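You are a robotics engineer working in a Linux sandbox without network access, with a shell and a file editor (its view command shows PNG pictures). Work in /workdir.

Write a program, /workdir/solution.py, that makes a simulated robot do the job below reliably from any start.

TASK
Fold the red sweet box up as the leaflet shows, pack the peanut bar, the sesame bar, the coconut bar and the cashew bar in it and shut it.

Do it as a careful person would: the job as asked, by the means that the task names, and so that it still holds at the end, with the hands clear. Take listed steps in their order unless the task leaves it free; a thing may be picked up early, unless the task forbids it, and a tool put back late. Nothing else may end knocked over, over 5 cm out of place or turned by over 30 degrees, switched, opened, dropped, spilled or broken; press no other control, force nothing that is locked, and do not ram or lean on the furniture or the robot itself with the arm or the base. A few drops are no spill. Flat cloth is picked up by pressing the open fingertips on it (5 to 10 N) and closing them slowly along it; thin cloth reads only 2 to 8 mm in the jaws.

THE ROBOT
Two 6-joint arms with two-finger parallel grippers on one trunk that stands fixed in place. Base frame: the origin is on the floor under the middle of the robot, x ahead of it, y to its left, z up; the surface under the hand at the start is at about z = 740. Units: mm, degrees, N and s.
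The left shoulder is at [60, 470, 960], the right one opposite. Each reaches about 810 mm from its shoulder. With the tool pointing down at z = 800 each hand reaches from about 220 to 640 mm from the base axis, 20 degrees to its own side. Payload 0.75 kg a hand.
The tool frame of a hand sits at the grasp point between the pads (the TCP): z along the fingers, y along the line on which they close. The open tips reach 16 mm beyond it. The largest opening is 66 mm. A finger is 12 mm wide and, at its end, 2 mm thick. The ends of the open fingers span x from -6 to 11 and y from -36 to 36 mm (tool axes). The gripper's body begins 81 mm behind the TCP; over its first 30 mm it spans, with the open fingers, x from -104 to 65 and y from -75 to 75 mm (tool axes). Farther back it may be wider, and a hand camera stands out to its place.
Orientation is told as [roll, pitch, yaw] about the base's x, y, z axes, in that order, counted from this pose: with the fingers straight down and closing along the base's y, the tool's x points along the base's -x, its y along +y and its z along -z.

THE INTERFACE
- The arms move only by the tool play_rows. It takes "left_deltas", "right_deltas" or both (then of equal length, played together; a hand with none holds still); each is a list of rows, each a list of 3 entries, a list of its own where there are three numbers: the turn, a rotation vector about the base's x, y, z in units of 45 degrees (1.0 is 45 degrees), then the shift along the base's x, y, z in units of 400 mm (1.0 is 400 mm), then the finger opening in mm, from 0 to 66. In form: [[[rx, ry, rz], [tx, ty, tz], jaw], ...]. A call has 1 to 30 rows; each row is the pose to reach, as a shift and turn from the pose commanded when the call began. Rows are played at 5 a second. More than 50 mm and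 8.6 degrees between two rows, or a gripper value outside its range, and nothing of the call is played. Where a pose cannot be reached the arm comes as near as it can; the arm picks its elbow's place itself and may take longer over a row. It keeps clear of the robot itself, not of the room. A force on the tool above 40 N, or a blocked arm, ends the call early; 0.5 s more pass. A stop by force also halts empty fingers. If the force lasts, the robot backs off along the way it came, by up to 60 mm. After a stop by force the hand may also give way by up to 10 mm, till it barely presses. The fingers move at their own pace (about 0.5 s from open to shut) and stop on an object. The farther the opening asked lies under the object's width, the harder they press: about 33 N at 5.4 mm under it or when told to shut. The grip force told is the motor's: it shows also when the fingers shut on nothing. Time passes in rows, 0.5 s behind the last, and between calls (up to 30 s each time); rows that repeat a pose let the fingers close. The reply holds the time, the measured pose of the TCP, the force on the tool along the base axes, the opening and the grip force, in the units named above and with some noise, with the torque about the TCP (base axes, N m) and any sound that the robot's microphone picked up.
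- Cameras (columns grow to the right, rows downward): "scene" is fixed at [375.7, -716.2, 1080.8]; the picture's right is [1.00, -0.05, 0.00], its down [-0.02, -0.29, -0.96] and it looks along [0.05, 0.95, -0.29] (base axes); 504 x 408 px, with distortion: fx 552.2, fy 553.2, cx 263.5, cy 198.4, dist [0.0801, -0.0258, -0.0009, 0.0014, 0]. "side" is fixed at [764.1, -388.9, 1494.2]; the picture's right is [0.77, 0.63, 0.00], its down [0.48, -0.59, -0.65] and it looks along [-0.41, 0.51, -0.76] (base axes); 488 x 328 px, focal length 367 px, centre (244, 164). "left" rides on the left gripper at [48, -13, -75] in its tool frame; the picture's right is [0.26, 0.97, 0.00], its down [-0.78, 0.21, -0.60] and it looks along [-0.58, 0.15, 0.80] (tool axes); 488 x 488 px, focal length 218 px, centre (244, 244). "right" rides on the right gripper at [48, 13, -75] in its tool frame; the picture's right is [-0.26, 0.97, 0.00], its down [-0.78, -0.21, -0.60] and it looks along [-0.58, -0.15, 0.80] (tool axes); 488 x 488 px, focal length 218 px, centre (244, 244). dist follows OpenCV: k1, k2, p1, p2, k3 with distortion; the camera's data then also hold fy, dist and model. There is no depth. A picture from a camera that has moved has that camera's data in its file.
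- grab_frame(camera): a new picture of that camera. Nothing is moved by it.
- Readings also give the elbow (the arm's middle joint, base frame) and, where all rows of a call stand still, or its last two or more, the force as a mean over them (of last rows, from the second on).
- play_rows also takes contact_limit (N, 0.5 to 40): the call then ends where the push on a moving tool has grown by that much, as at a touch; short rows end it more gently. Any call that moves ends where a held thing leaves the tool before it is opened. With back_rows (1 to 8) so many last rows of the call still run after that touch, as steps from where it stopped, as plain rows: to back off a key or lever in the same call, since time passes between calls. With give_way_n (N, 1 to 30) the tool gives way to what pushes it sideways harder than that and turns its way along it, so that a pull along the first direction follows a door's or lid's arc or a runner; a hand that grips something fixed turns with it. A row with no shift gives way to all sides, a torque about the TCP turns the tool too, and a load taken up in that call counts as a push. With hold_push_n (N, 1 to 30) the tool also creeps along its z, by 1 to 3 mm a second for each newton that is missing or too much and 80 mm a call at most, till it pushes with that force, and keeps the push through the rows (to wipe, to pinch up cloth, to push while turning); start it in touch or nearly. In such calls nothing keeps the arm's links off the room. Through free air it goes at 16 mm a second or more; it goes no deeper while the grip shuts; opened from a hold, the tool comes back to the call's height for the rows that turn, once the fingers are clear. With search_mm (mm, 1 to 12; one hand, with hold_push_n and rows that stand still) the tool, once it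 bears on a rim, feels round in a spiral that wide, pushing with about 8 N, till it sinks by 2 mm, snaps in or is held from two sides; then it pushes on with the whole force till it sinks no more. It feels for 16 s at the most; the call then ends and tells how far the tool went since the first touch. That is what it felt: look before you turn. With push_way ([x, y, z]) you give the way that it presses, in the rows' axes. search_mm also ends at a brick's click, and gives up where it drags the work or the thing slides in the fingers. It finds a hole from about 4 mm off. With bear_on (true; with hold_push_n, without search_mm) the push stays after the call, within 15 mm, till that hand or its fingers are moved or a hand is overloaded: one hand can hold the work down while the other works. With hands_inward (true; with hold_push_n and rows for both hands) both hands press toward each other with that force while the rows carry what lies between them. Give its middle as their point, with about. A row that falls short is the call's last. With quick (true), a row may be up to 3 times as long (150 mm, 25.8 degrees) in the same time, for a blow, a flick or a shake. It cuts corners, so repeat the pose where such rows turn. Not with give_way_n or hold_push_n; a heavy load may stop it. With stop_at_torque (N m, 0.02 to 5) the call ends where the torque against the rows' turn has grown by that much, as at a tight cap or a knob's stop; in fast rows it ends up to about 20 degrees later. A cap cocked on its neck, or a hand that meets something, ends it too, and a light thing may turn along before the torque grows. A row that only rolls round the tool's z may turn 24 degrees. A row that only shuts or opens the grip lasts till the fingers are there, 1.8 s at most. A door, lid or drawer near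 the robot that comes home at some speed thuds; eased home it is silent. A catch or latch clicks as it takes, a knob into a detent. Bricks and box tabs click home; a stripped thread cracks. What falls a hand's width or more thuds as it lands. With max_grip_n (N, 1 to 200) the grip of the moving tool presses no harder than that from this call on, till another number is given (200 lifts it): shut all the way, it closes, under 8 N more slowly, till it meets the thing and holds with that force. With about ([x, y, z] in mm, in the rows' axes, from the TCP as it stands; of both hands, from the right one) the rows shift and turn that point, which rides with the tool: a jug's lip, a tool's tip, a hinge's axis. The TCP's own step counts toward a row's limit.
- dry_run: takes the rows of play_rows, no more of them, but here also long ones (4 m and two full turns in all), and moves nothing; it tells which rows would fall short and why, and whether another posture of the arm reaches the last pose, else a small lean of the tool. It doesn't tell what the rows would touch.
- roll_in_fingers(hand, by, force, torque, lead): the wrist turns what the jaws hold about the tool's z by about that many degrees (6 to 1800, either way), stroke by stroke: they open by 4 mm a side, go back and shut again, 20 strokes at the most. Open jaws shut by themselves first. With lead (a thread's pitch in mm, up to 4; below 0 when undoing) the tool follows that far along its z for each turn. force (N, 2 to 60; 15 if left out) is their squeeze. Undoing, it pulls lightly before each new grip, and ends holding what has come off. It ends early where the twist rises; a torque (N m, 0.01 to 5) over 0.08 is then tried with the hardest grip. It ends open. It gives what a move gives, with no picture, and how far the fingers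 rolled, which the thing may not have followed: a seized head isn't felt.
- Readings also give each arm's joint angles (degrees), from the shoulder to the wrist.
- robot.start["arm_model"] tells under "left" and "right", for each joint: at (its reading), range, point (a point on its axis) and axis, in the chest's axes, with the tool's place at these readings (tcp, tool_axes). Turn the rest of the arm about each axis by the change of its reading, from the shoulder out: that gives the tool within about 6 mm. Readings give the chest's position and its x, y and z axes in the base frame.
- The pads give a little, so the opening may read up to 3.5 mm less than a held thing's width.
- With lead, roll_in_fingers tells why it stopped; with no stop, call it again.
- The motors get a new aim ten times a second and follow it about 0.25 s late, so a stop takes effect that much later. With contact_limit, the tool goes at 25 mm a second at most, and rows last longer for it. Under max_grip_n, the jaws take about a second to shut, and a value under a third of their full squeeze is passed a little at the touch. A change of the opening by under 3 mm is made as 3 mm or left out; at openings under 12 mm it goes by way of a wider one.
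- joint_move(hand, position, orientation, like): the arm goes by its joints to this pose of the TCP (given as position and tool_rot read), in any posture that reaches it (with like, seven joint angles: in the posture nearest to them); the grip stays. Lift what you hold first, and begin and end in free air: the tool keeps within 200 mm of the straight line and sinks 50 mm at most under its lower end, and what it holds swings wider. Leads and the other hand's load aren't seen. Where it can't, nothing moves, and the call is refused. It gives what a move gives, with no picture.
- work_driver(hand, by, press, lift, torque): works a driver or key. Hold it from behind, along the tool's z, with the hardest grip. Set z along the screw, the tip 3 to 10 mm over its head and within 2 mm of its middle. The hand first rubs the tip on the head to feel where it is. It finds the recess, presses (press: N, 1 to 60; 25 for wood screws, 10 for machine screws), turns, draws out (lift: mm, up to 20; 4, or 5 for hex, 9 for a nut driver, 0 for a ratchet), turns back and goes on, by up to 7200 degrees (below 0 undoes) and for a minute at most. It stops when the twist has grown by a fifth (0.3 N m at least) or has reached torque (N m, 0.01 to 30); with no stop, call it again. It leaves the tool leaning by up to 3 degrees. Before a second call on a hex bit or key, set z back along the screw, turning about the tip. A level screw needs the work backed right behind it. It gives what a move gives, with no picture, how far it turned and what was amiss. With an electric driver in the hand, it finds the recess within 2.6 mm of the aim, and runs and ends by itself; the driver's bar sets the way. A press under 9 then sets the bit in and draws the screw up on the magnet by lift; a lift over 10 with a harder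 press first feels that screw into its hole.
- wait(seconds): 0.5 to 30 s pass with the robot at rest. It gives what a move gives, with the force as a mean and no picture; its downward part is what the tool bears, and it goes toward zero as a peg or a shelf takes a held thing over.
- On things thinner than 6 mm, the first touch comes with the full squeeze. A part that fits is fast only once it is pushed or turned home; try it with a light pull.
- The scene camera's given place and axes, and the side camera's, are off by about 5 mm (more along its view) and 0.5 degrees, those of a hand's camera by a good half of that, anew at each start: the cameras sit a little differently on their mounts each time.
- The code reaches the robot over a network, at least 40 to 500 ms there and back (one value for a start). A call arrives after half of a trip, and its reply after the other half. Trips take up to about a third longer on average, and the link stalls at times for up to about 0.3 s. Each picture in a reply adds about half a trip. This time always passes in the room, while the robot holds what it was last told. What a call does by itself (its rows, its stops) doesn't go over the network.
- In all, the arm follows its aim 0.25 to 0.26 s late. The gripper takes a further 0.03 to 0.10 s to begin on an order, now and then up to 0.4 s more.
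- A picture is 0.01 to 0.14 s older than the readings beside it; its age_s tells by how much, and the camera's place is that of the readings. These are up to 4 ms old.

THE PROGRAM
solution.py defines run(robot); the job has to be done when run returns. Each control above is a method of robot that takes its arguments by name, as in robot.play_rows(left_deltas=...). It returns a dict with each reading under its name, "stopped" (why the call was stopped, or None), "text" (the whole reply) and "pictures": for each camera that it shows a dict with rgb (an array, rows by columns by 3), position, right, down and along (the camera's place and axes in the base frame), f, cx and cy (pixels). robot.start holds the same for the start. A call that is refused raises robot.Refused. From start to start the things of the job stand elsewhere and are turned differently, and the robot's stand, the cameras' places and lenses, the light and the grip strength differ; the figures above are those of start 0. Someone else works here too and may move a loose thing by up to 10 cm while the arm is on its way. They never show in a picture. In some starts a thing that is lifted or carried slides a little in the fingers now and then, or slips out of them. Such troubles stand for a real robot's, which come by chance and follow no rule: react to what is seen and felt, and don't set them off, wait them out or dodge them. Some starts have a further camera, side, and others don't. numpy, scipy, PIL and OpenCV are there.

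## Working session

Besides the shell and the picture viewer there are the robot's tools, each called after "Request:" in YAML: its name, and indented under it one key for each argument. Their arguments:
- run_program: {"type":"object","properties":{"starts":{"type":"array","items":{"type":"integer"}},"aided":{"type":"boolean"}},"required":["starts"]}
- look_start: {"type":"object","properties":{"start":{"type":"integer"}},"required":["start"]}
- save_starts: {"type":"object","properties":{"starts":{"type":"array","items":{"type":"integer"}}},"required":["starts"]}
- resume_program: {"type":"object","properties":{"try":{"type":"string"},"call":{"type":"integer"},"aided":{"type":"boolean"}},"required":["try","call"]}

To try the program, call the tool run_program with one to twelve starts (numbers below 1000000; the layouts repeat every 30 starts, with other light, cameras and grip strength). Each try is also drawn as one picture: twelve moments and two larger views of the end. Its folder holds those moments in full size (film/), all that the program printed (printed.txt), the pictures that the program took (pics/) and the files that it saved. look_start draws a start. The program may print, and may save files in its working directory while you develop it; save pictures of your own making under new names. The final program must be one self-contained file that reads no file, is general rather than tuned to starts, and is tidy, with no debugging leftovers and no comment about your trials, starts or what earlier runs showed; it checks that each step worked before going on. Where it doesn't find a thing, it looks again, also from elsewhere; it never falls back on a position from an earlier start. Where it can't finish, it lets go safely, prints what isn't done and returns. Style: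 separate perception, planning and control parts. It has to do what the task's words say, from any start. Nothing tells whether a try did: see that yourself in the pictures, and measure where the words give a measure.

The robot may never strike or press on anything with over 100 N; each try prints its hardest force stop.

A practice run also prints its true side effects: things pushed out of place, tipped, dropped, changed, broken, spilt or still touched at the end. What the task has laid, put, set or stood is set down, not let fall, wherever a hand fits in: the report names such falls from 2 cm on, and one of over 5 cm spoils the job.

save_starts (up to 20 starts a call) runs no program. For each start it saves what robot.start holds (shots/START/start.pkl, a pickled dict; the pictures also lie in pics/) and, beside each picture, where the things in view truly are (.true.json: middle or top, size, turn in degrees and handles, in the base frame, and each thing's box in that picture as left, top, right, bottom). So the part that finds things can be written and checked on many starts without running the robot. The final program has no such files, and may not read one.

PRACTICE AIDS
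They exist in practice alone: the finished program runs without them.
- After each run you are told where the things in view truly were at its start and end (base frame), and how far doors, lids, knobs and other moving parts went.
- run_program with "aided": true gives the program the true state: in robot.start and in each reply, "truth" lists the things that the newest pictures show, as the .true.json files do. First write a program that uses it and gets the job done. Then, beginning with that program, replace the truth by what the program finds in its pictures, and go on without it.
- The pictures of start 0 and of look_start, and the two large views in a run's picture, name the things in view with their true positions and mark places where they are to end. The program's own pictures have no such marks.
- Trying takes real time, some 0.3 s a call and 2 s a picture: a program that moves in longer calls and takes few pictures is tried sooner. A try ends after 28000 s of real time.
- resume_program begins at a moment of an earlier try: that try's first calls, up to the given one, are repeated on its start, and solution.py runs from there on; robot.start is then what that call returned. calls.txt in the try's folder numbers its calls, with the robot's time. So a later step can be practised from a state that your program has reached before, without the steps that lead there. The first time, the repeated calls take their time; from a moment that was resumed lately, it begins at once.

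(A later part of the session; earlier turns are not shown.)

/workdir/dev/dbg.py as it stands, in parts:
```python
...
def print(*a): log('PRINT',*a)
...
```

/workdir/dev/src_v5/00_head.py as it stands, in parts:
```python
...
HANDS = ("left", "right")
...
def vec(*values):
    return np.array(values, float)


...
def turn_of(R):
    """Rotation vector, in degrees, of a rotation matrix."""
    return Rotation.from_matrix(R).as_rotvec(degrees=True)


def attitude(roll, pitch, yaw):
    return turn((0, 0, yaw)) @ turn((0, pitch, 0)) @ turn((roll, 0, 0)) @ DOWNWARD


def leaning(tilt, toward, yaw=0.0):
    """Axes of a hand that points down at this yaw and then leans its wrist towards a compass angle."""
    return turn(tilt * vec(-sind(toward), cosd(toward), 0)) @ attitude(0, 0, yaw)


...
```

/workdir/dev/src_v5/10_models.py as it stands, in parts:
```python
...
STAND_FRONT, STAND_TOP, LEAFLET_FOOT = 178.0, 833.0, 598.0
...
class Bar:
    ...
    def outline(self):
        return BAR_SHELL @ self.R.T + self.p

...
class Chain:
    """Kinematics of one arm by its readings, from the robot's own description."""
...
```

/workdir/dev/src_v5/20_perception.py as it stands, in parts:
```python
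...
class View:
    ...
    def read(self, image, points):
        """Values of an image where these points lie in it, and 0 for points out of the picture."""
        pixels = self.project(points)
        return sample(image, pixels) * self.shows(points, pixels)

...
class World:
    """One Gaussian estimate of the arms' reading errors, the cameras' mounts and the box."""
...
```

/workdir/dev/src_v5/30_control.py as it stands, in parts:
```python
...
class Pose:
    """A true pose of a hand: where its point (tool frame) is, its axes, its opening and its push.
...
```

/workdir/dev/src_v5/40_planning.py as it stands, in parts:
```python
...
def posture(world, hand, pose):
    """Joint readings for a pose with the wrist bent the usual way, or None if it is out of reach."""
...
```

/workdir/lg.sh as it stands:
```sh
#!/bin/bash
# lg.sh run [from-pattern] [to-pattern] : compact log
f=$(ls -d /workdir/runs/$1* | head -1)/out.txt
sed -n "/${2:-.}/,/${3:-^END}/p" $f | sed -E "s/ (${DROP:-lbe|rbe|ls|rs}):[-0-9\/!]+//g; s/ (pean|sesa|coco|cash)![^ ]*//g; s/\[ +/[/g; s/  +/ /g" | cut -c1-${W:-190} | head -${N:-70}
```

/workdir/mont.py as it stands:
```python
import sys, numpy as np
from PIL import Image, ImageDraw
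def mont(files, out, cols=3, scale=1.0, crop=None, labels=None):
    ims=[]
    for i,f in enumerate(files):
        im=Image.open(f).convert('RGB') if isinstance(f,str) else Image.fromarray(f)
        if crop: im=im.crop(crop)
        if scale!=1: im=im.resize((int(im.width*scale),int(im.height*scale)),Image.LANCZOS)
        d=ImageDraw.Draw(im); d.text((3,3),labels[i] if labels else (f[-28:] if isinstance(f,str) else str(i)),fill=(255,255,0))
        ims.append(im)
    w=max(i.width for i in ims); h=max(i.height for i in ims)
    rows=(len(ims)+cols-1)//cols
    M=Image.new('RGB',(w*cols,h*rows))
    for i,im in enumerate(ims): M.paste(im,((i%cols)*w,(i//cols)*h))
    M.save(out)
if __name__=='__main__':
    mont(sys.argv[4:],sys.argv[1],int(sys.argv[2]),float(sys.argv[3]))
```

```bash
cd /workdir; python3 - <<'E'
import pickle,glob
import numpy as np
exec(open('/workdir/dev/util.py').read())
f=open('runs/056_start41/calls.pkl','rb')
while True:
    try: r=pickle.load(f)
    except EOFError: break
    if r['n'] in (543,545,548,569):
        print(r['n'], r.keys()); print(r['arms']['right']['q']); print(r.get('text','')[:600])
E
ls dev; cat build.sh; sed -n 1,140p src/10_models.py
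```

```text
543 dict_keys(['n', 'stopped', 'hands', 'holds', 'arms'])
[  17.56    1.23  148.84   -2.23   42.11 -149.13]

545 dict_keys(['n', 'stopped', 'hands', 'holds', 'arms'])
[  18.6     1.85  146.89   -3.11   45.   -147.95]

548 dict_keys(['n', 'stopped', 'hands', 'holds', 'arms'])
[  18.62    8.35  147.91   -3.76   37.62 -146.85]

569 dict_keys(['n', 'stopped', 'hands', 'holds', 'arms'])
[  19.11    8.92  147.7    -3.87   38.39 -146.72]

an1.py
an10.py
an11.py
an12.py
an13.py
an14.py
an15.py
an16.py
an17.py
an18.py
an19.py
an2.py
an20.py
an21.py
an22.py
an3.py
an4.py
an5.py
an6.py
an7.py
an8.py
an9.py
base.py
cl.py
dbg.py
dbg_v1.py
e1.py
e2.py
e3.py
ed.py
fake.py
fake_v1.py
fsum.py
kin.py
m1.py
m2.py
m3.py
model.py
old_skills.py
ortho.py
ortho2.py
p1.py
p2.py
p3.py
plot.py
render.py
see.py
src_v1
src_v2
src_v3
src_v4
src_v5
t1.py
t2.py
t3.py
t4.py
t5.py
t6.py
t7.py
t8.py
upd.py
util.py
x1.py
x10.py
x11.py
x12.py
x13.py
x14.py
x15.py
x16.py
x17.py
x18.py
x19.py
x2.py
x20.py
x21.py
x22.py
x23.py
x24.py
x25.py
x26.py
x27.py
x28.py
x29.py
x3.py
x30.py
x31.py
x4.py
x5.py
x6.py
x7.py
x8.py
x9.py
#!/bin/bash
# build.sh "python settings" [checkpoints...] : debug build;  build.sh clean : the plain program
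cd /workdir
if [ "$1" = clean ]; then cat src/[0-8]*.py > solution.py; else
{ cat src/[0-8]*.py dev/dbg.py; python3 - "${@:2}" <<'P'
import base64,sys,pickle,os
CK={}
for f in sys.argv[1:]:
    d,n=os.path.split(f); t=[float(l.split()[1]) for l in open(d+'/calls.txt') if l.split()[0]==n[:-3]][0]
    CK[t]=(f,base64.b64encode(open(f,'rb').read()))
print('CK=%r'%CK)
d=pickle.load(open('/workdir/shots/2/start.pkl','rb')); print('MODEL=%r'%base64.b64encode(pickle.dumps({k:v for k,v in d.items() if k not in('pictures','truth')})))
P
echo "$1"; } > solution.py; fi; python3 -m py_compile solution.py
# ======================================================================== models

CARD = 3.0


def blank_panels():
    """name -> (parent, point on the crease, crease axis, outline), all as the blank lies flat."""
    def strip(u0, u1, v0, v1=None):
        return [(u0, -v0), (u1, -(v1 or v0)), (u1, v1 or v0), (u0, v0)]

    panels = {
        "base": (None, (0, 0), (1, 0), strip(-62.6, 62.6, 101.5)),
        "front": ("base", (-62.6, 0), (0, 1), strip(-103.7, -62.6, 101.5)),
        "top": ("front", (-103.7, 0), (0, 1), strip(-110.4, -103.7, 98.8)),
        "inner": ("top", (-110.4, 0), (0, 1), strip(-148.5, -110.4, 96, 98.8)),
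        "back": ("base", (62.6, 0), (0, -1), strip(62.6, 103.4, 101.5)),
        "lid": ("back", (103.4, 0), (0, -1), strip(103.4, 218.9, 97.1)),
        "flap": ("lid", (218.9, 0), (0, -1), strip(218.9, 251.2, 93, 81)),
    }
    for hand, s in SIGN.items():
        def mirrored(*points):
            return [(u, s * v) for u, v in points][::s]

        panels[hand + " side"] = ("base", (0, s * 101.5), (s, 0), mirrored(
            (-59.2, 101.5), (59.2, 101.5), (59.2, 142.7), (-59.2, 142.7)))
        panels[hand + " front ear"] = (hand + " side", (-59.2, 0), (0, 1), mirrored(
            (-112.4, 104), (-59.2, 104), (-59.2, 141.2), (-92, 141.2), (-112.4, 131)))
        panels[hand + " back ear"] = (hand + " side", (59.2, 0), (0, -1), mirrored(
            (59.2, 104), (107.6, 104), (107.6, 131), (88, 141.2), (59.2, 141.2)))
        panels[hand + " wing"] = ("lid", (0, s * 97.1), (s, 0), mirrored(
            (109.5, 97.1), (211, 97.1), (199, 130.2), (147, 130.2), (132, 123.5), (119, 112.5)))
    return panels


PANELS = blank_panels()
INDEX = {name: i for i, name in enumerate(PANELS)}
OUTLINES = [np.array(panel[3], float) for panel in PANELS.values()]


def carried_by():
    """[i, j] tells whether folding crease j moves panel i."""
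    table = np.zeros((len(PANELS), len(PANELS)), bool)
    for name, i in INDEX.items():
        while name != "base":
            table[i, INDEX[name]] = True
            name = PANELS[name][0]
    return table


def rim_samples(step=4.0):
    """Rows of (panel, u, v, du, dv) along all outlines."""
    rows = []
    for i, outline in enumerate(OUTLINES):
        for a, b in zip(outline, np.roll(outline, -1, 0)):
            n = max(1, int(np.linalg.norm(b - a) / step))
            rows += [(i, *(a + (b - a) * (k + 0.5) / n), *unit(b - a)) for k in range(n)]
    return np.array(rows)


def half_spaces(outline):
    edge = np.roll(outline, -1, 0) - outline
    sides = np.c_[edge[:, 1], -edge[:, 0], np.zeros(len(edge))] / np.linalg.norm(edge, axis=1)[:, None]
    return np.vstack([sides, UP, -UP]), np.r_[(sides[:, :2] * outline).sum(1), CARD, 0]


CARRIED_BY = carried_by()
RIM = rim_samples()
RIM_PANEL = RIM[:, 0].astype(int)
SOLIDS = [half_spaces(outline) for outline in OUTLINES]
CUT = np.array([sum((normals[:-2] @ vec(u + dv, v - du, 0) < offsets[:-2]).all() for normals, offsets in SOLIDS) == 0
                for _, u, v, du, dv in RIM])


class Box:
    """The box in one state: x, y, z, two tilts and yaw of its base, then the crease angles."""

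    def __init__(self, state):
        self.state = np.array(state, float)
        self.p = self.state[:3]
        self.yaw = self.state[5]
        self.R = turn((*self.state[3:5], 0)) @ turn((0, 0, self.yaw))
        axes, origins, pivots, hinges = [], [], [], []
        for i, (parent, crease, axis, _) in enumerate(PANELS.values()):
            R, t = (axes[INDEX[parent]], origins[INDEX[parent]]) if parent else (self.R, self.p)
            crease, axis = vec(*crease, CARD / 2), vec(*axis, 0)
            fold = turn(axis * (self.state[5 + i] if parent else 0))
            pivots.append(R @ crease + t)
            hinges.append(R @ axis)
            axes.append(R @ fold)
            origins.append(t + R @ (crease - fold @ crease))
        self.axes, self.origins = np.array(axes), np.array(origins)
        self.pivots, self.hinges = np.array(pivots), np.array(hinges)

    def __getitem__(self, name):
        """A crease's angle; "curl" is that from the front wall to the inner wall, 180 when it is doubled."""
        return self["top"] + self["inner"] if name == "curl" else self.state[5 + INDEX[name]]

    def folded(self, angles):
        state = self.state.copy()
        for name, angle in angles.items():
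            state[5 + INDEX[name]] = angle
        return Box(state)

    def moved(self, x, y, yaw):
        return Box(np.r_[x, y, self.state[2:5], yaw, self.state[6:]])

    def tipped(self, wall, angle):
        """The box with its base tipped up about the crease of a wall that stays where it is."""
        pivot, spin = self.pivots[INDEX[wall]], -angle * self.hinges[INDEX[wall]]
        pose = np.r_[pivot + turn(spin) @ (self.p - pivot), self.state[3:5] + spin[:2]]
        return Box(np.r_[pose, self.state[5:]]).folded({wall: self[wall] + angle})

    def at(self, u, v, w=0.0, panel="base"):
        """Where a point given on the flat blank is now; w is 0 on the outer face."""
        return self.axes[INDEX[panel]] @ vec(u, v, w) + self.origins[INDEX[panel]]

    def local(self, points):
        return (points - self.p) @ self.R

    def rim(self, w=CARD / 2):
        """Points along the outlines of all panels."""
        flat = np.c_[RIM[:, 1:3], np.full(len(RIM), w)]
        return np.einsum("nij,nj->ni", self.axes[RIM_PANEL], flat) + self.origins[RIM_PANEL]

    def off(self, other):
        """How far any point of this box lies from the same point of the other."""
        return np.linalg.norm(self.rim() - other.rim(), axis=1).max()

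    def distances(self, points):
        """For each panel, roughly how near the nearest of these points comes to it."""
        return vec(*[((points - t) @ R @ normals.T - offsets).max(1).min()
                     for R, t, (normals, offsets) in zip(self.axes, self.origins, SOLIDS)])

    def first_hit(self, eye, rays):
        """For rays eye + t * ray: the panel met first (or -1) and its t."""
        nearest, panel = np.full(len(rays), np.inf), np.full(len(rays), -1)
        for i, (normals, offsets) in enumerate(SOLIDS):
            slope = rays @ self.axes[i] @ normals.T
            slope[np.abs(slope) < 1e-9] = 1e-9
            t = (offsets - normals @ ((eye - self.origins[i]) @ self.axes[i])) / slope
```

```bash
cd /workdir; sed -n 140,250p src/10_models.py; cat dev/dbg.py | cut -c1-260 | head -130
```

```text
            t = (offsets - normals @ ((eye - self.origins[i]) @ self.axes[i])) / slope
            enter, leave = np.where(slope < 0, t, -np.inf).max(1), np.where(slope > 0, t, np.inf).min(1)
            hit = (enter < leave) & (enter > 0) & (enter < nearest)
            nearest[hit], panel[hit] = enter[hit], i
        return panel, nearest


FLAT = Box(np.r_[0, 0, TABLE, np.zeros(2 + len(PANELS))])
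BLANK_AREA = sum(cv2.contourArea(np.float32(outline)) for outline in OUTLINES)

TIP_X, TIP_Z = 2.8, 15.6
TIP = vec(TIP_X, 0, TIP_Z)


def shell(*sections, step=9.0):
    """Points on a solid given by its cross-sections (z, x from, x to, y from, y to)."""
    def spaced(a, b, length):
        return np.linspace(a, b, 2 + int(length / step))

    points = []
    for a, b in zip(sections, sections[1:]):
        for z, x0, x1, y0, y1 in spaced(a, b, abs(b[0] - a[0])):
            points += [(x, y, z) for x in spaced(x0, x1, x1 - x0) for y in spaced(y0, y1, y1 - y0)
                       if x in (x0, x1) or y in (y0, y1) or z in (sections[0][0], sections[-1][0])]
    return np.array(points)


FINGER = shell((TIP_Z, -2.3, 7.9, 0, 2.4), (-25, -21, 19, 3.3, 19), (-48, -31, 28, 5, 25), (-81, -24, 20, 6, 27), step=5)
BLOCKS = [shell((z0, *section), (z1, *section), step=12) for z0, z1, *section in (
    (-77, -105, -33, 22, -75, 75), (-72, -97, 22, 65, -28, 28), (-98, -140, -105, -38, -25, 25),
    (-105, -225, -40, 28, -36, 36))]
GRIPPER = np.vstack(BLOCKS)
BALL = np.array([unit(p) for p in shell((-1, -1, 1, -1, 1), (1, -1, 1, -1, 1), step=0.6)])
STAND_FRONT, STAND_TOP, LEAFLET_FOOT = 178.0, 833.0, 598.0

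HUES = {"peanut bar": (25, 13), "sesame bar": (271, 25), "coconut bar": (130, 22), "cashew bar": (219, 22)}
BAR, LABEL = vec(82, 34, 17), vec(60, 28)
BAR_SHELL = shell(*((z, -BAR[0] / 2, BAR[0] / 2, -BAR[1] / 2, BAR[1] / 2) for z in (0, BAR[2])), step=6)


class Bar:
    """A bar lying flat: the middle of its underside, and the direction of its length."""

    def __init__(self, x, y, z, yaw):
        self.p, self.yaw, self.R = vec(x, y, z), yaw, turn((0, 0, yaw))

    def outline(self):
        return BAR_SHELL @ self.R.T + self.p

    def off(self, other):
        return np.linalg.norm(self.p - other.p) + BAR[0] / 2 * abs(sind(self.yaw - other.yaw))


def hand_parts(jaw):
    """Points over the two fingers and the blocks of a hand with this opening, in its tool frame."""
    finger = FINGER + vec(0, jaw / 2, 0)
    return [finger, finger * vec(1, -1, 1), *BLOCKS]


def camera_mount(hand):
    """Nominal place and axes (right, down, along as columns) of a hand's camera in its tool frame."""
    s = SIGN[hand]
    axes = [[s * 0.2555, 0.9668, 0], [-0.7755, s * 0.205, -0.597], [-0.5773, s * 0.1523, 0.8022]]
    return vec(48.2, -s * 13.1, -74.4), squared_up(np.transpose(axes))


class Chain:
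    """Kinematics of one arm by its readings, from the robot's own description."""

    def __init__(self, model, chest, chest_axes):
        used = [0, 1, 3, 4, 5, 6]
        R = squared_up(np.transpose(chest_axes))
        self.at = np.array(model["at"])[used]
        self.limits = np.array(model["range"])[used].T
        self.points = np.array(model["point"])[used] @ R.T + chest
        self.axes = np.array([unit(R @ model["axis"][j]) for j in used])
        self.tcp = R @ model["tcp"] + chest
        self.tool = R @ squared_up(np.transpose(model["tool_axes"]))

    def frames(self, q):
        R, t, points, axes = np.eye(3), np.zeros(3), [], []
        for angle, point, axis in zip(q - self.at, self.points, self.axes):
            points.append(R @ point + t)
            axes.append(R @ axis)
            step = turn(axis * angle)
            t = t + R @ (point - step @ point)
            R = R @ step
        return R @ self.tcp + t, R @ self.tool, np.array(points), np.array(axes)

    def pose(self, q):
        return self.frames(q)[:2]

    def jacobian(self, q, point=None):
        """mm and degrees of a point riding on the tool, for each degree of each joint."""
        p, _, points, axes = self.frames(q)
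        return np.vstack([np.cross(axes, (p if point is None else point) - points).T * DEG, axes.T])

    def solve(self, p, R, q):
        """Joint angles near q for this pose, and by how much they miss it."""
        weight = vec(1, 1, 1, 3, 3, 3)
        for _ in range(40):
            p1, R1, points, axes = self.frames(q)
            miss = np.r_[p - p1, cv2.Rodrigues(R @ R1.T)[0].ravel() / DEG] * weight
            if np.abs(miss).max() < 0.02:
                break
            J = np.vstack([np.cross(axes, p1 - points).T * DEG, axes.T]) * weight[:, None]
            step = np.linalg.solve(J.T @ J + 0.003 * np.eye(6), J.T @ miss)
            q = np.clip(q + step * min(1, 18 / np.abs(step).max()), *self.limits)
        return q, np.linalg.norm(miss)


import pickle,time,traceback,base64
np.set_printoptions(precision=1,suppress=True,linewidth=220)
def log(*a): open('out.txt','a').write(' '.join(f'{x:.1f}' if isinstance(x,float) else str(x) for x in a)+'\n')
def print(*a): log('PRINT',*a)
SHORT={'front wall':'front','wall top':'top','inner wall':'inner','back wall':'back','lid flap':'flap','left lid wing':'left wing','right lid wing':'right wing'}
def ab(n): return ''.join(w[0] for w in n.split()) if ' ' in n else n
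def swap(n): return ' '.join(OTHER.get(w,w) for w in n.split())
class D: last=None; spy=None; job=None; mirrored=False; k=0; skip=0; state=None; stop_at=None; save=True; override=None; t0=time.process_time(); verbose=True; y0=0; limit=1e9; calibrated=lambda S:None
class Stop(Exception): pass
class Spy:
    """wraps the real robot: counts calls, keeps truth, logs odd lines"""
    def __init__(s,robot,n=0): s.r=robot; s.start=robot.start; s.Refused=robot.Refused; s.n=n; s.T={}; s.t=0; s.note(robot.start); D.spy=s
    def note(s,r):
        s.t=r.get('time_s',s.t)
        for t in r.get('truth') or []:
            n=t['name'].replace('red sweet box','').strip(); n=SHORT.get(n,n) or 'box'; s.T[n]=dict(t,n=s.n)
    def __getattr__(s,k):
        def f(**a):
            if s.t>D.limit: raise Stop()
            try: r=getattr(s.r,k)(**a)
            except s.Refused as e: s.n+=1; log('  !refused',s.n,str(e)[:200]); raise
            s.n+=1; s.note(r)
            ex=[l[:110] for l in r['text'].split('\n') if l and not l.startswith(('time_s','left_','right_','chest','left joints allow','right joints allow','taken','stops so far'))]
            if r['stopped'] and 'left the tool' in r['stopped'] and not any('ound' in l for l in ex): log('  !slip',s.n)
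            elif ex or r['stopped']: log('  !call',s.n,(r['stopped'] or '')[:90],[l for l in ex if not l.startswith('stopped in')])
            return r
        return f
def truth(since=None):
    """angles, box (x,y,yaw), bars, in the program's frame, from replies since this call"""
    s=D.spy; since=s.n if since is None else since; m=-1 if D.mirrored else 1; T={n:t for n,t in s.T.items() if t['n']>=since}
    A={(swap(n) if D.mirrored else n):t['now'] for n,t in T.items() if n in PANELS and 'now' in t}
    b=T.get('box'); box=b and (b['centre'][0],m*b['centre'][1],m*wrap(b['yaw']+90),b.get('tilt'))
    return A,box,{n:(t['centre'][0],m*t['centre'][1],t['centre'][2],m*t['yaw'],t.get('tilt')) for n,t in T.items() if n in HUES}
def tr(since=None):
    A,b,_=truth(since); return ' '.join(f'{ab(n)}:{A[n]:.0f}' for n in PANELS if abs(A.get(n,0))>0.7)+(f' box({b[0]:.0f},{b[1]:.0f},{b[2]:.0f})'+(f' TILT{b[3]}' if b[3] else '') if b else '')
def compare(S,since,tag):
    A,b,bars=truth(since); B=S.box; s=''
    for n in list(PANELS)[1:]:
        if abs(B[n])>2 or abs(A.get(n,0))>2:
            e=B[n]-A[n] if n in A else 0
            if n in ('top','inner') and 'top' in A and 'inner' in A: e=(B['curl']-A['top']-A['inner'])*(n=='inner')
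            s+=f' {ab(n)}:{B[n]:.0f}'+(f'/{A[n]:.0f}'+'!'*int(abs(e)>6) if n in A else '')
    s+=f' box({B.p[0]:.0f},{B.p[1]:.0f},{B.yaw:.0f})'+(f'/({b[0]:.0f},{b[1]:.0f},{b[2]:.0f})' if b else '')
    for n,bar in S.bars.items():
        if n in bars:
            t=bars[n]; e=np.hypot(bar.p[0]-t[0],bar.p[1]-t[1]); a=wrap(bar.yaw-t[3],180)
            if e>6 or abs(a)>8 or t[4]: s+=f' {n[:4]}!{e:.0f}mm,{a:.0f}deg,tilt{t[4]}'
    s+=''.join(f' {n[:4]}?' for n in HUES if n not in S.seen)
    log(D.spy.n,tag,s)
    if D.override:
        for n,a in A.items():
            if n!='base' and abs(B[n]-a)>D.override and not (n in('top','inner') and abs(B['curl']-A.get('top',B['top'])-A.get('inner',B['inner']))<D.override): S.world.expect(n,a,1); log('   override',n)
def show(rig,tag=''):
    s=''; B=rig.world.box
    for h in HANDS:
        g=rig.goal(h); p=rig.pose(h,g.point)
        if h in rig.holds and not (g.push[2]<-15 and g.jaw==0 and np.linalg.norm(p.at-g.at)<4): s+=f" {h[0]}{np.int32(B.local(p.at))} e{np.int32(np.round((p.at-g.at)@B.R))} p{np.int32(g.push@B.R)} f{np.int32(rig.arms[h].force@B.R)} g{rig.arms[h].gap:.0f}"
    if D.verbose: log('   ',D.spy.n,tag,s,tr())
def around(cls,name):
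    def deco(f):
        old=getattr(cls,name)
        def g(self,*a,**k): return f(lambda:old(self,*a,**k),self,*a,**k)
        g.__name__=name; setattr(cls,name,g)
    return deco
def plain(o):
    if isinstance(o,(Pose,Bar,Chain,Arm,World,Station,Box)): return ('@',type(o).__name__,plain(o.__dict__))
    if isinstance(o,dict): return {k:plain(v) for k,v in o.items()}
    if isinstance(o,list): return [plain(v) for v in o]
    return o
def unplain(o):
    if isinstance(o,tuple) and len(o)==3 and isinstance(o[0],str) and o[0]=='@':
        C=globals()[o[1]]; x=C.__new__(C); x.__dict__.update(unplain(o[2])); return x
    if isinstance(o,dict): return {k:unplain(v) for k,v in o.items()}
    if isinstance(o,list): return [unplain(v) for v in o]
    return o
def checkpoint(job):
    S=job.skills; r=S.rig
    if D.save: pickle.dump(plain(dict(n=D.spy.n,k=D.k,y0=D.y0,mirrored=D.mirrored,job={k:v for k,v in job.__dict__.items() if k!='skills'},skills={k:v for k,v in S.__dict__.items() if k not in('rig','world')},rig={k:v for k,v in r.__dict__.items() if k not in(
def apply_state(job,d):
    d=unplain(pickle.loads(d)); job.__dict__.update(d['job']); job.skills.__dict__.update(d['skills']); job.skills.rig.__dict__.update(d['rig']); job.skills.world=job.skills.rig.world
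@around(Job,'__init__')
def _(go,job,robot): D.mirrored=isinstance(robot,Mirror); go(); D.job=job; log('mirrored',D.mirrored)
def stage(go,job,name):
    if name==D.last:
        if D.k<D.skip: return
        log('=== again'); return go()
    D.k+=1; D.last=name
    if D.k<D.skip: return
    if D.k==D.skip: apply_state(job,D.state)
    if D.stop_at and D.k>=D.stop_at: checkpoint(job); raise Stop()
    log(f'=== {D.k} {name} n={D.spy.n} t={D.spy.t:.0f} cpu={time.process_time()-D.t0:.0f}'); return go()
@around(Job,'achieve')
def _(go,job,least,action,*a,**k): return stage(go,job,action.__name__+' '+' '.join(map(str,a)))
@around(Job,'pack')
def _(go,job): return stage(go,job,'pack')
@around(Job,'attempt')
def _(go,job,action,*a):
    checkpoint(job); log(D.spy.n,'>>',action.__name__,*[x for x in a if isinstance(x,(str,int)) or np.size(x)==3]); return go()
@around(Moves,'get_bearings')
def _(go,S):
    if D.skip: return
    go(); D.y0=S.box.p[1]; compare(S,0,'bearings'); log('  errors',S.world.x[:6],S.world.x[18:24]); D.calibrated(S)
@around(Moves,'look')
def _(go,S,creases=(),thorough=False):
    n=D.spy.n+1; go(); compare(S,n,f'look{"+"*thorough} m{D.matches}')
@around(Moves,'survey')
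def _(go,S,views=None):
    go(); log(D.spy.n,'survey',{n[:4]:(int(b.p[0]),int(b.p[1]),int(b.p[2]),int(b.yaw)) for n,b in S.bars.items()})
    if D.save: pickle.dump(S.cluttered,open(f'clutter{D.spy.n}.pkl','wb'))
@around(World,'update')
def _(go,W,views,names):
    if D.save: pickle.dump(dict(n=D.spy.n,ids=[v.id for v in views],names=names,x=W.x,cov=W.cov),open('updates.pkl','ab'))
    D.matches=go(); return D.matches
D.snap=()
def snap(S):
    if any(f.name in D.snap for f in traceback.extract_stack()):
        for c in ('scene',*HANDS): S.rig.view(c)
@around(Rig,'call')
def _(go,rig,control,**a):
    ok=go()
    if D.save: pickle.dump(dict(n=D.spy.n,stopped=rig.reply['stopped'],hands=[h for h in HANDS if h+'_deltas' in a],holds=list(rig.holds),arms={h:dict(q=x.q,force=x.force,torque=x.torque,command=x.command,offset=x.offset,gap=x.gap,grip=x.grip) for h,x in rig.a
    return ok
D.trace=()
@around(Rig,'move')
def _(go,rig,*a,**k):
    go(); st=[f.name for f in traceback.extract_stack()]
    if any(n in D.trace for n in st) and not {'look','way','travel'}&set(st):
        for c in D.cams: rig.view(c)
        show(rig,'move')
D.cams=('scene','left','right')
```

```bash
cd /workdir; grep -h "meet the robot" runs/*/out.txt runs/*/printed.txt 2>/dev/null | cut -c1-220 | sort | uniq -c | sort -rn | head -20; grep -l "meet the robot" runs/*/*.txt
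```

```text
      1   !call 799  ["left hand out of reach, approached as far as the arm can: row 3 (row 3: the arm would meet the robot's body; s"]
      1   !call 776  ["left hand out of reach, approached as far as the arm can: row 3 (row 3: the arm would meet the robot's body; s"]
      1   !call 753  ["left hand out of reach, approached as far as the arm can: row 3 (row 3: the arm would meet the robot's body; s"]
      1   !call 730  ["left hand out of reach, approached as far as the arm can: row 3 (row 3: the arm would meet the robot's body; s"]
      1   !call 707  ["left hand out of reach, approached as far as the arm can: row 3 (row 3: the arm would meet the robot's body; s"]
      1   !call 684  ["left hand out of reach, approached as far as the arm can: row 3 (row 3: the arm would meet the robot's body; s"]
      1   !call 661  ["left hand out of reach, approached as far as the arm can: row 3 (row 3: the arm would meet the robot's body; s"]
      1   !call 638  ["left hand out of reach, approached as far as the arm can: row 3 (row 3: the arm would meet the robot's body; s"]
      1   !call 615  ["left hand out of reach, approached as far as the arm can: row 3 (row 3: the arm would meet the robot's body; s"]
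      1   !call 592  ["left hand out of reach, approached as far as the arm can: row 3 (row 3: the arm would meet the robot's body; s"]
      1   !call 569  ["left hand out of reach, approached as far as the arm can: row 3 (row 3: the arm would meet the robot's body; s"]
      1   !call 548  ["left hand out of reach, approached as far as the arm can: row 3 (row 3: the arm would meet the robot's body; s"]
      1   !call 516 stopped None ["right hand out of reach, approached as far as the arm can: row 2 (row 2: the arm would meet the robot's body; "]
      1   !call 514 stopped None ["right hand out of reach, approached as far as the arm can: row 2 (row 2: the arm would meet the robot's body; "]
      1   !call 512 stopped None ["right hand out of reach, approached as far as the arm can: row 2 (row 2: the arm would meet the robot's body; "]
      1   !call 431 stopped None ["right hand out of reach, approached as far as the arm can: row 2 (row 2: the arm would meet the robot's body; "]
      1   !call 372 stopped None ["right hand out of reach, approached as far as the arm can: row 1 (row 1: the arm would meet the robot's body; "]
runs/047_start27/out.txt
runs/056_start41/out.txt
```

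```bash
cd /workdir; cat src/00_head.py src/10_models.py > solution.py; cat >> solution.py <<'E'
import pickle
def run(robot):
    s=robot.start; out=[]
    for hand,ys in (("left",(470,425,340,200,50,-60)),("right",(-425,-200))):
        p0=vec(*s[hand+"_position"]); R0=attitude(*s[hand+"_tool_rot"])
        for y in ys:
            for yaw in (0,45,90,135,170,-45,-90,-135,-170):
                for lean in (0,12,24):
                    R=leaning(lean,0,yaw); rows=[]
                    for k in (1,2):
                        Rk=leaning(lean,0,yaw*k/2); rows.append([(turn_of(Rk@R0.T)/45).tolist(),((vec(330,y,900-60*k)-p0)/400).tolist(),52])
                    for x in np.arange(285,150,-5):
                        rows.append([(turn_of(R@R0.T)/45).tolist(),((vec(x,y,763)-p0)/400).tolist(),52])
                    try: t=robot.dry_run(**{hand+"_deltas":rows})["text"]
                    except robot.Refused as e: t="REFUSED "+str(e)
                    out.append((hand,y,yaw,lean,t))
    pickle.dump(out,open("probe.pkl","wb"))
E
python3 -m py_compile solution.py
```

```text
(no output)
```

Request:
run_program:
  starts: [41]
  aided: true

```text
start 41: the program ran to its end; ended at 74 s after 216 calls; force stops 0; side effects: none; picture: runs/057_start41/film.png
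truly, at the start (base frame, mm): red sweet box middle [350.0, 56.0, 741.0], turned -112.0 degrees; peanut bar middle [228.0, 425.0, 748.0], turned -170.0 degrees; red sweet box inside top [352.0, 55.0, 743.0], turned -112.0 degrees; sesame bar middle [326.0, 358.0, 748.0], turned 85.0 degrees; coconut bar middle [252.0, -176.0, 748.0], turned 35.0 degrees; cashew bar middle [500.0, -181.0, 748.0], turned 161.0 degrees; red sweet box right back ear middle [381.0, -88.0, 741.0], turned to 0.0 degrees (shut 90.0, open 0.0); red sweet box right side middle [304.0, -57.0, 741.0], turned to 0.0 degrees (shut 90.0, open 0.0); red sweet box right lid wing middle [460.0, -110.0, 741.0], turned to 0.0 degrees (shut 90.0, open 0.0); red sweet box back wall middle [427.0, 25.0, 741.0], turned to -0.0 degrees (shut 90.0, open 0.0); red sweet box right front ear middle [226.0, -25.0, 741.0], turned to -0.0 degrees (shut 90.0, open 0.0); red sweet box left front ear middle [318.0, 201.0, 741.0], turned to -0.0 degrees (shut 90.0, open 0.0); red sweet box left side middle [396.0, 169.0, 741.0], turned to 0.0 degrees (shut 90.0, open 0.0); red sweet box lid middle [500.0, -5.0, 741.0], turned to -0.0 degrees (shut 90.0, open 0.0); red sweet box front wall middle [273.0, 88.0, 741.0], turned to -0.0 degrees (shut 90.0, open 0.0); red sweet box wall top middle [251.0, 97.0, 741.0], turned to -0.0 degrees (shut 90.0, open 0.0)
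truly, at the end (base frame, mm): red sweet box middle [350.0, 56.0, 741.0], turned -112.0 degrees; peanut bar middle [228.0, 425.0, 748.0], turned -170.0 degrees; red sweet box inside top [352.0, 55.0, 743.0], turned -112.0 degrees; sesame bar middle [326.0, 358.0, 748.0], turned 85.0 degrees; coconut bar middle [252.0, -176.0, 748.0], turned 35.0 degrees; cashew bar middle [500.0, -181.0, 748.0], turned 161.0 degrees; red sweet box right back ear middle [381.0, -88.0, 741.0], turned to 0.0 degrees (shut 90.0, open 0.0); red sweet box right side middle [304.0, -57.0, 741.0], turned to 0.0 degrees (shut 90.0, open 0.0); red sweet box right lid wing middle [460.0, -110.0, 741.0], turned to 0.0 degrees (shut 90.0, open 0.0); red sweet box back wall middle [427.0, 25.0, 741.0], turned to -0.0 degrees (shut 90.0, open 0.0); red sweet box right front ear middle [226.0, -25.0, 741.0], turned to -0.0 degrees (shut 90.0, open 0.0); red sweet box left front ear middle [318.0, 201.0, 741.0], turned to -0.0 degrees (shut 90.0, open 0.0); red sweet box left side middle [396.0, 169.0, 741.0], turned to 0.0 degrees (shut 90.0, open 0.0); red sweet box lid middle [500.0, -5.0, 741.0], turned to -0.0 degrees (shut 90.0, open 0.0); red sweet box front wall middle [273.0, 88.0, 741.0], turned to -0.0 degrees (shut 90.0, open 0.0); red sweet box wall top middle [251.0, 97.0, 741.0], turned to -0.0 degrees (shut 90.0, open 0.0)
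truly, parts that move: red sweet box right back ear turns from 90 (shut) to 0 (open) degrees: 0 at the start, 0 to 0 on the way, 0 at the end; red sweet box right side turns from 90 (shut) to 0 (open) degrees: 0 at the start, 0 to 0 on the way, 0 at the end; red sweet box right lid wing turns from 90 (shut) to 0 (open) degrees: 0 at the start, 0 to 0 on the way, 0 at the end; red sweet box back wall turns from 90 (shut) to 0 (open) degrees: -0 at the start, -0 to -0 on the way, -0 at the end; red sweet box right front ear turns from 90 (shut) to 0 (open) degrees: -0 at the start, -0 to -0 on the way, -0 at the end; red sweet box left front ear turns from 90 (shut) to 0 (open) degrees: -0 at the start, -0 to -0 on the way, -0 at the end; red sweet box left side turns from 90 (shut) to 0 (open) degrees: 0 at the start, 0 to 0 on the way, 0 at the end; red sweet box lid turns from 90 (shut) to 0 (open) degrees: -0 at the start, -0 to -0 on the way, -0 at the end
```

```bash
cd /workdir; python3 - <<'E'
import pickle
o=pickle.load(open('runs/057_start41/probe.pkl','rb'))
for i in (0,1,27,28,40): print(o[i][:4], o[i][4][:700],'\n')
E
```

```text
('left', 470, 0, 0) left hand would fall short: row 15, 16, 17, 18, 19, 20, 21, 22, 23, 24, 25, 26, 27, 28, 29 (row 15: the arm would meet the robot's body; short by 8.0 mm and 0.0 degrees; no clear posture reaches the last pose from here) 

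('left', 470, 0, 12) left hand would fall short: row 18, 19, 20, 21, 22, 23, 24, 25, 26, 27, 28, 29 (row 18: the arm would meet the robot's body; short by 5.0 mm and 0.0 degrees; no clear posture reaches the last pose from here) 

('left', 425, 0, 0) left hand would fall short: row 15, 16, 17, 18, 19, 20, 21, 22, 23, 24, 25, 26, 27, 28, 29 (row 15: the arm would meet the robot's body; short by 4.0 mm and 0.0 degrees; no clear posture reaches the last pose from here) 

('left', 425, 0, 12) left hand would fall short: row 19, 20, 21, 22, 23, 24, 25, 26, 27, 28, 29 (row 19: the arm would meet the robot's body; short by 5.0 mm and 0.0 degrees; no clear posture reaches the last pose from here) 

('left', 425, 170, 12) left hand would fall short: row 4, 6, 7, 8, 9, 10, 11, 12, 13, 14, 15, 16, 17, 18, 19, 20, 21, 22, 23, 24, 25, 26, 27, 28, 29 (row 4: joint 6 at its end (1 is at the shoulder); short by 6.0 mm and 1.0 degrees; no clear posture reaches the last pose from here) 
```

```bash
cd /workdir; cat > dev/body.py <<'E'
exec(open('/workdir/dev/util.py').read())
import re
o=pickle.load(open('/workdir/runs/057_start41/probe.pkl','rb'))
st=pickle.load(open('/workdir/shots/2/start.pkl','rb'))
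chains={h:Chain(st['arm_model'][h],st['chest position'],st['chest axes']) for h in HANDS}
W=World(chains)
xs=np.arange(285,150,-5); last=None
for hand,y,yaw,lean,t in o:
    m=re.search(r'\(row (\d+): ([^;]*); short by ([\d.]+)',t)
    if (hand,y)!=last: print(); print(hand,y); last=(hand,y)
    if not m: print(f'  {yaw}/{lean}: ok',end=''); continue
    k=int(m.group(1))
    if 'body' not in m.group(2) or k<3: print(f'  {yaw}/{lean}: {m.group(2)[:8]}',end=''); continue
    x=xs[k-3]; R=leaning(lean,0,yaw); P=Pose((x,y,763),R,52,vec(0,0,0))
    pts=P.outline(); c=np.maximum(pts[:,0]-STAND_FRONT,pts[:,2]-STAND_TOP).min()
    q=posture(W,hand,P)
    print(f'  {yaw}/{lean}: x{x} c{c:.0f} e{q[2] if q is not None else 0:.0f}',end='')
E
python3 dev/body.py
```

```text
left 470
  0/0: x225 c2 e160  0/12: x210 c9 e154  0/24: x190 c-2 e150  45/0: x235 c1 e158  45/12: x225 c2 e151  45/24: x210 c0 e146  90/0: x240 c7 e157  90/12: x225 c7 e151  90/24: x210 c-0 e146  135/0: x245 c7 e156  135/12: x220 c-5 e152  135/24: x210 c-1 e146  170/0: x270 c28 e151  170/12: x240 c33 e148  170/24: x205 c11 e147  -45/0: x235 c1 e158  -45/12: x220 c-3 e152  -45/24: x210 c0 e146  -90/0: x240 c7 e157  -90/12: x220 c2 e152  -90/24: x210 c-0 e146  -135/0: x240 c4 e157  -135/12: x220 c-5 e152  -135/24: x205 c-6 e147  -170/0: x265 c28 e152  -170/12: x235 c28 e149  -170/24: x200 c6 e148
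left 425
  0/0: x225 c2 e158  0/12: x205 c9 e154  0/24: x185 c-7 e150  45/0: x235 c1 e157  45/12: x225 c2 e150  45/24: x210 c0 e145  90/0: x240 c7 e156  90/12: x225 c7 e150  90/24: x210 c-0 e145  135/0: x255 c7 e153  135/12: x225 c0 e150  135/24: x210 c-1 e145  170/0: joint 6   170/12: joint 6   170/24: x205 c11 e146  -45/0: x235 c1 e156  -45/12: x220 c-3 e151  -45/24: x210 c0 e145  -90/0: x240 c7 e156  -90/12: x220 c2 e151  -90/24: x210 c-0 e145  -135/0: x230 c-6 e157  -135/12: x220 c-5 e151  -135/24: x205 c-6 e146  -170/0: x265 c28 e151  -170/12: x235 c28 e148  -170/24: x200 c6 e147
left 340
  0/0: x200 c-6 e154  0/12: x190 c-5 e150  0/24: x185 c-7 e144  45/0: x235 c1 e149  45/12: x220 c-3 e145  45/24: x210 c0 e139  90/0: x235 c5 e149  90/12: x220 c2 e145  90/24: x210 c-0 e139  135/0: x235 c-1 e149  135/12: x220 c-5 e145  135/24: x210 c-1 e139  170/0: joint 6   170/12: joint 6   170/24: joint 6   -45/0: x235 c1 e149  -45/12: x220 c-3 e145  -45/24: x210 c0 e139  -90/0: x230 c-0 e150  -90/12: x220 c2 e145  -90/24: x210 c-0 e139  -135/0: x230 c-6 e150  -135/12: x220 c-5 e145  -135/24: x205 c-6 e140  -170/0: x210 c-7 e153  -170/12: x195 c-12 e149  -170/24: x185 c-9 e144
left 200
  0/0: x200 c-6 e131  0/12: x190 c-5 e127  0/24: x185 c-7 e123  45/0: x235 c1 e127  45/12: x220 c-3 e124  45/24: x210 c0 e119  90/0: x235 c5 e127  90/12: x220 c2 e124  90/24: x210 c-0 e119  135/0: joint 6   135/12: joint 6   135/24: x210 c-1 e119  170/0: joint 6   170/12: joint 6   170/24: joint 6   -45/0: x235 c1 e127  -45/12: x220 c-3 e124  -45/24: x210 c0 e119  -90/0: x230 c-0 e128  -90/12: x220 c2 e124  -90/24: x210 c-0 e119  -135/0: x230 c-6 e128  -135/12: x220 c-5 e124  -135/24: x205 c-6 e120  -170/0: x210 c-7 e130  -170/12: x195 c-12 e127  -170/24: x185 c-9 e123
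left 50
  0/0: x200 c-6 e97  0/12: x190 c-5 e94  0/24: x185 c-7 e90  45/0: x235 c1 e94  45/12: x225 c2 e90  45/24: x210 c0 e87  90/0: x235 c5 e94  90/12: x220 c2 e91  90/24: x210 c-0 e87  135/0: joint 6   135/12: joint 6   135/24: joint 6   170/0: joint 6   170/12: joint 6   170/24: joint 6   -45/0: x235 c1 e94  -45/12: x220 c-3 e91  -45/24: x210 c0 e87  -90/0: x230 c-0 e94  -90/12: x220 c2 e91  -90/24: x210 c-0 e87  -135/0: x230 c-6 e94  -135/12: x220 c-5 e91  -135/24: x205 c-6 e87  -170/0: x210 c-7 e96  -170/12: x195 c-12 e94  -170/24: x185 c-9 e90
left -60
  0/0: the arm   0/12: the arm   0/24: the arm   45/0: the arm   45/12: the arm   45/24: the arm   90/0: the arm   90/12: the arm   90/24: the arm   135/0: the arm   135/12: the arm   135/24: the arm   170/0: the arm   170/12: the arm   170/24: the arm   -45/0: the arm   -45/12: the arm   -45/24: the arm   -90/0: the arm   -90/12: the arm   -90/24: the arm   -135/0: the arm   -135/12: the arm   -135/24: the arm   -170/0: the arm   -170/12: the arm   -170/24: joint 2 
right -425
  0/0: x225 c2 e158  0/12: x205 c9 e154  0/24: x185 c-7 e150  45/0: x235 c1 e156  45/12: x220 c-3 e151  45/24: x210 c0 e145  90/0: x240 c7 e156  90/12: x220 c2 e151  90/24: x210 c-0 e145  135/0: x230 c-6 e157  135/12: x220 c-5 e151  135/24: x205 c-6 e146  170/0: x265 c28 e151  170/12: x235 c28 e148  170/24: x195 c1 e148  -45/0: x235 c1 e156  -45/12: x225 c2 e150  -45/24: x210 c0 e145  -90/0: x240 c7 e156  -90/12: x225 c7 e150  -90/24: x210 c-0 e145  -135/0: x250 c7 e154  -135/12: x225 c0 e150  -135/24: x210 c-1 e145  -170/0: joint 6   -170/12: joint 6   -170/24: x205 c11 e146
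right -200
  0/0: x200 c-6 e131  0/12: x190 c-5 e127  0/24: x185 c-7 e123  45/0: x235 c1 e127  45/12: x220 c-3 e124  45/24: x210 c0 e119  90/0: x230 c-0 e128  90/12: x220 c2 e124  90/24: x210 c-0 e119  135/0: x230 c-6 e128  135/12: x220 c-5 e124  135/24: x205 c-6 e120  170/0: x210 c-7 e130  170/12: x195 c-12 e127  170/24: x185 c-9 e123  -45/0: x235 c1 e127  -45/12: x225 c2 e123  -45/24: x210 c0 e119  -90/0: x235 c5 e127  -90/12: x220 c2 e124  -90/24: x210 c-0 e119  -135/0: joint 6   -135/12: joint 6   -135/24: x210 c-1 e119  -170/0: joint 6   -170/12: joint 6   -170/24: joint 6 
```

```bash
cd /workdir; for s in 35 36 37 43 54; do echo "== $s"; grep errors runs/056_start$s/out.txt; N=24 W=210 DROP="lbe|rbe|lfe|rfe" ./lg.sh 056_start$s ">> break_edges" "=== 2"; done
```

```text
== 35
  errors [ 1.1 -0.1 -0.2 -2.8 -0.3 -0.6] [-0.8  0.  -0.3  2.1  0.7 -1.7]
101 >> break_edges 0
 117 dwell l[-8 127 24] e[-9 -9 3] p[0 -11 -3] f[-3 14 2] g66 r[-8 -122 21] e[-8 14 -1] p[0 11 -3] f[-5 -12 1] g66 rs:5 box(339,-27,6)
125 look m841 rs:5/5 box(339,-26,6)/(339,-27,6)
134 look+ m940 rs:4/5 box(339,-26,6)/(339,-27,6)
134 >> break_edges 1
 !call 151 stopped in row 14 (right hand): the force on the tool passed its limit at 40 N (the readin []
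PRINT Trouble in break_edges: stopped in row 14 (right hand): the force on the tool passed its limit at 40 N (the readings are from after the stop) (hand on the other arm); the commanded pose is now the measure
160 look m908 rs:5/5 box(341,-19,6)/(341,-20,6)
169 look+ m939 rs:5/5 box(341,-19,6)/(341,-20,6)
169 >> break_edges 1
 185 dwell l[-10 127 21] e[-10 -9 0] p[0 -13 -4] f[-6 19 1] g66 r[-9 -123 21] e[-9 13 0] p[0 13 -4] f[-3 -13 3] g66 ls:5 rs:16 box(340,-8,5)
193 look m820 ls:5/5 rs:16/16 box(340,-8,5)/(340,-8,5)
202 look+ m930 ls:5/5 rs:16/16 box(341,-8,4)/(340,-8,5)
202 >> drag [338. -24.9 0. ]
219 look m743 ls:6/5 rs:9/7 box(337,-24,0)/(338,-23,1)
219 >> break_edges 2
 230 dwell l[0 135 23] e[-1 -1 1] p[0 -15 -5] f[-4 19 7] g66 ls:40 rs:7 box(339,-22,1)
239 look m698 ls:20/21 rs:7/7 box(337,-25,0)/(337,-25,1)
=== 2 raise_side right n=239 t=382 cpu=37
== 36
  errors [-0.1 -0.2  0.1 -0.3  1.1 -3.2] [ 0.6 -0.1  0.6 -1.3 -0.9  2.2]
95 >> break_edges 0
 112 dwell l[-9 127 23] e[-9 -9 2] p[0 -11 -3] f[-4 15 3] g66 r[-9 -121 19] e[-10 16 -3] p[0 11 -3] f[-4 -8 1] g66 box(348,-48,6)
120 look m822 box(346,-47,6)/(348,-48,6)
129 look+ m921 box(347,-48,6)/(348,-48,6)
129 >> break_edges 1
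 148 dwell l[-10 126 22] e[-10 -10 1] p[0 -13 -4] f[-5 17 3] g66 r[-9 -121 19] e[-9 15 -2] p[0 13 -4] f[-5 -13 1] g66 ls:2 rs:4 box(348,-40,4)
156 look m817 rs:5/4 box(346,-40,4)/(348,-40,4)
165 look+ m928 rs:5/4 box(346,-40,4)/(348,-40,4)
165 >> break_edges 2
 183 dwell l[-1 136 21] e[-2 -1 0] p[0 -15 -5] f[-3 22 6] g66 r[-2 -136 20] e[-2 0 -2] p[0 15 -5] f[-3 -18 6] g66 ls:33 rs:33 box(347,-40,4)
191 look m800 ls:15/16 rs:16/16 box(345,-40,4)/(348,-40,3)
=== 2 raise_side right n=191 t=311 cpu=30
== 37
  errors [ 1.1  0.1 -0.1 -3.6 -0.   4. ] [-0.7 -0.1  0.2  2.3 -0.7  0.1]
119 >> break_edges 0
 133 dwell l[-11 125 23] e[-11 -11 1] p[0 -11 -3] f[-3 11 3] g66 r[-8 -123 21] e[-8 13 0] p[0 11 -3] f[-4 -12 1] g66 box(343,-46,2)
141 look m855 box(343,-43,2)/(343,-46,2)
150 look+ m964 box(343,-43,2)/(343,-46,2)
150 >> break_edges 1
 165 dwell l[-11 125 22] e[-12 -11 0] p[0 -13 -4] f[-5 16 3] g66 r[-10 -123 20] e[-10 13 -1] p[0 13 -4] f[-5 -14 3] g66 ls:3 rs:4 box(345,-39,-0)
173 look m854 ls:3/3 rs:5/4 box(344,-35,0)/(345,-39,-0)
182 look+ m966 ls:3/3 rs:4/4 box(344,-35,0)/(345,-39,-0)
182 >> break_edges 2
 199 dwell l[0 136 21] e[-1 0 0] p[0 -15 -5] f[-3 20 6] g66 r[0 -134 21] e[-1 2 0] p[0 15 -5] f[-3 -19 8] g66 ls:35 rs:35 box(346,-38,-0)
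207 look m822 ls:17/18 rs:17/17 box(345,-35,-0)/(345,-38,-0)
=== 2 raise_side right n=207 t=339 cpu=34
== 43
  errors [ 0.8 -0.2 -0.1 -1.1 -0.6  2.6] [-0.2  0.1  0.  -0.2  1.5 -0.5]
123 >> break_edges 0
 141 dwell l[-11 126 23] e[-11 -10 1] p[0 -11 -3] f[-4 12 2] g66 r[-10 -122 20] e[-10 14 -2] p[0 11 -3] f[-5 -11 2] g66 box(335,-25,4)
149 look m798 box(336,-28,4)/(335,-25,4)
158 look+ m899 box(336,-28,4)/(335,-25,4)
158 >> break_edges 1
 177 dwell l[-11 125 23] e[-11 -11 1] p[0 -13 -4] f[-4 15 4] g66 r[-10 -121 19] e[-11 15 -2] p[0 13 -4] f[-5 -14 2] g66 ls:1 rs:1 box(337,-15,3)
185 look m805 box(338,-18,3)/(337,-15,3)
194 look+ m903 box(338,-18,3)/(337,-15,3)
194 >> break_edges 2
 211 dwell l[-3 135 23] e[-3 -2 1] p[0 -15 -5] f[-4 21 7] g66 r[0 -137 18] e[-1 -1 -3] p[0 15 -5] f[-4 -21 5] g66 ls:34 rs:25 box(338,-15,3)
219 look m791 ls:16/16 rs:11/11 box(339,-17,2)/(339,-14,3)
=== 2 raise_side right n=219 t=352 cpu=29
== 54
  errors [ 0.3  0.1  0.1 -0.3 -0.8  2.9] [-0.7 -0.1  0.6  2.2 -1.1 -0.7]
119 >> break_edges 0
 135 dwell l[-11 128 20] e[-12 -8 -2] p[0 -11 -3] f[-3 10 1] g66 r[-9 -120 19] e[-10 16 -3] p[0 11 -3] f[-4 -9 1] g66 ls:6 rs:8 box(334,-44,4)
143 look m752 ls:5/6 rs:9/8 box(336,-43,4)/(334,-44,4)
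152 look+ m857 ls:5/6 rs:8/8 box(336,-43,4)/(334,-44,4)
152 >> break_edges 1
 162 dwell l[-2 135 20] e[-3 -1 -1] p[0 -13 -4] f[-2 19 5] g66 ls:36 rs:8 box(335,-43,4)
171 look m649 ls:17/18 rs:9/8 box(335,-45,4)/(334,-45,4)
=== 2 raise_side right n=171 t=330 cpu=29
```

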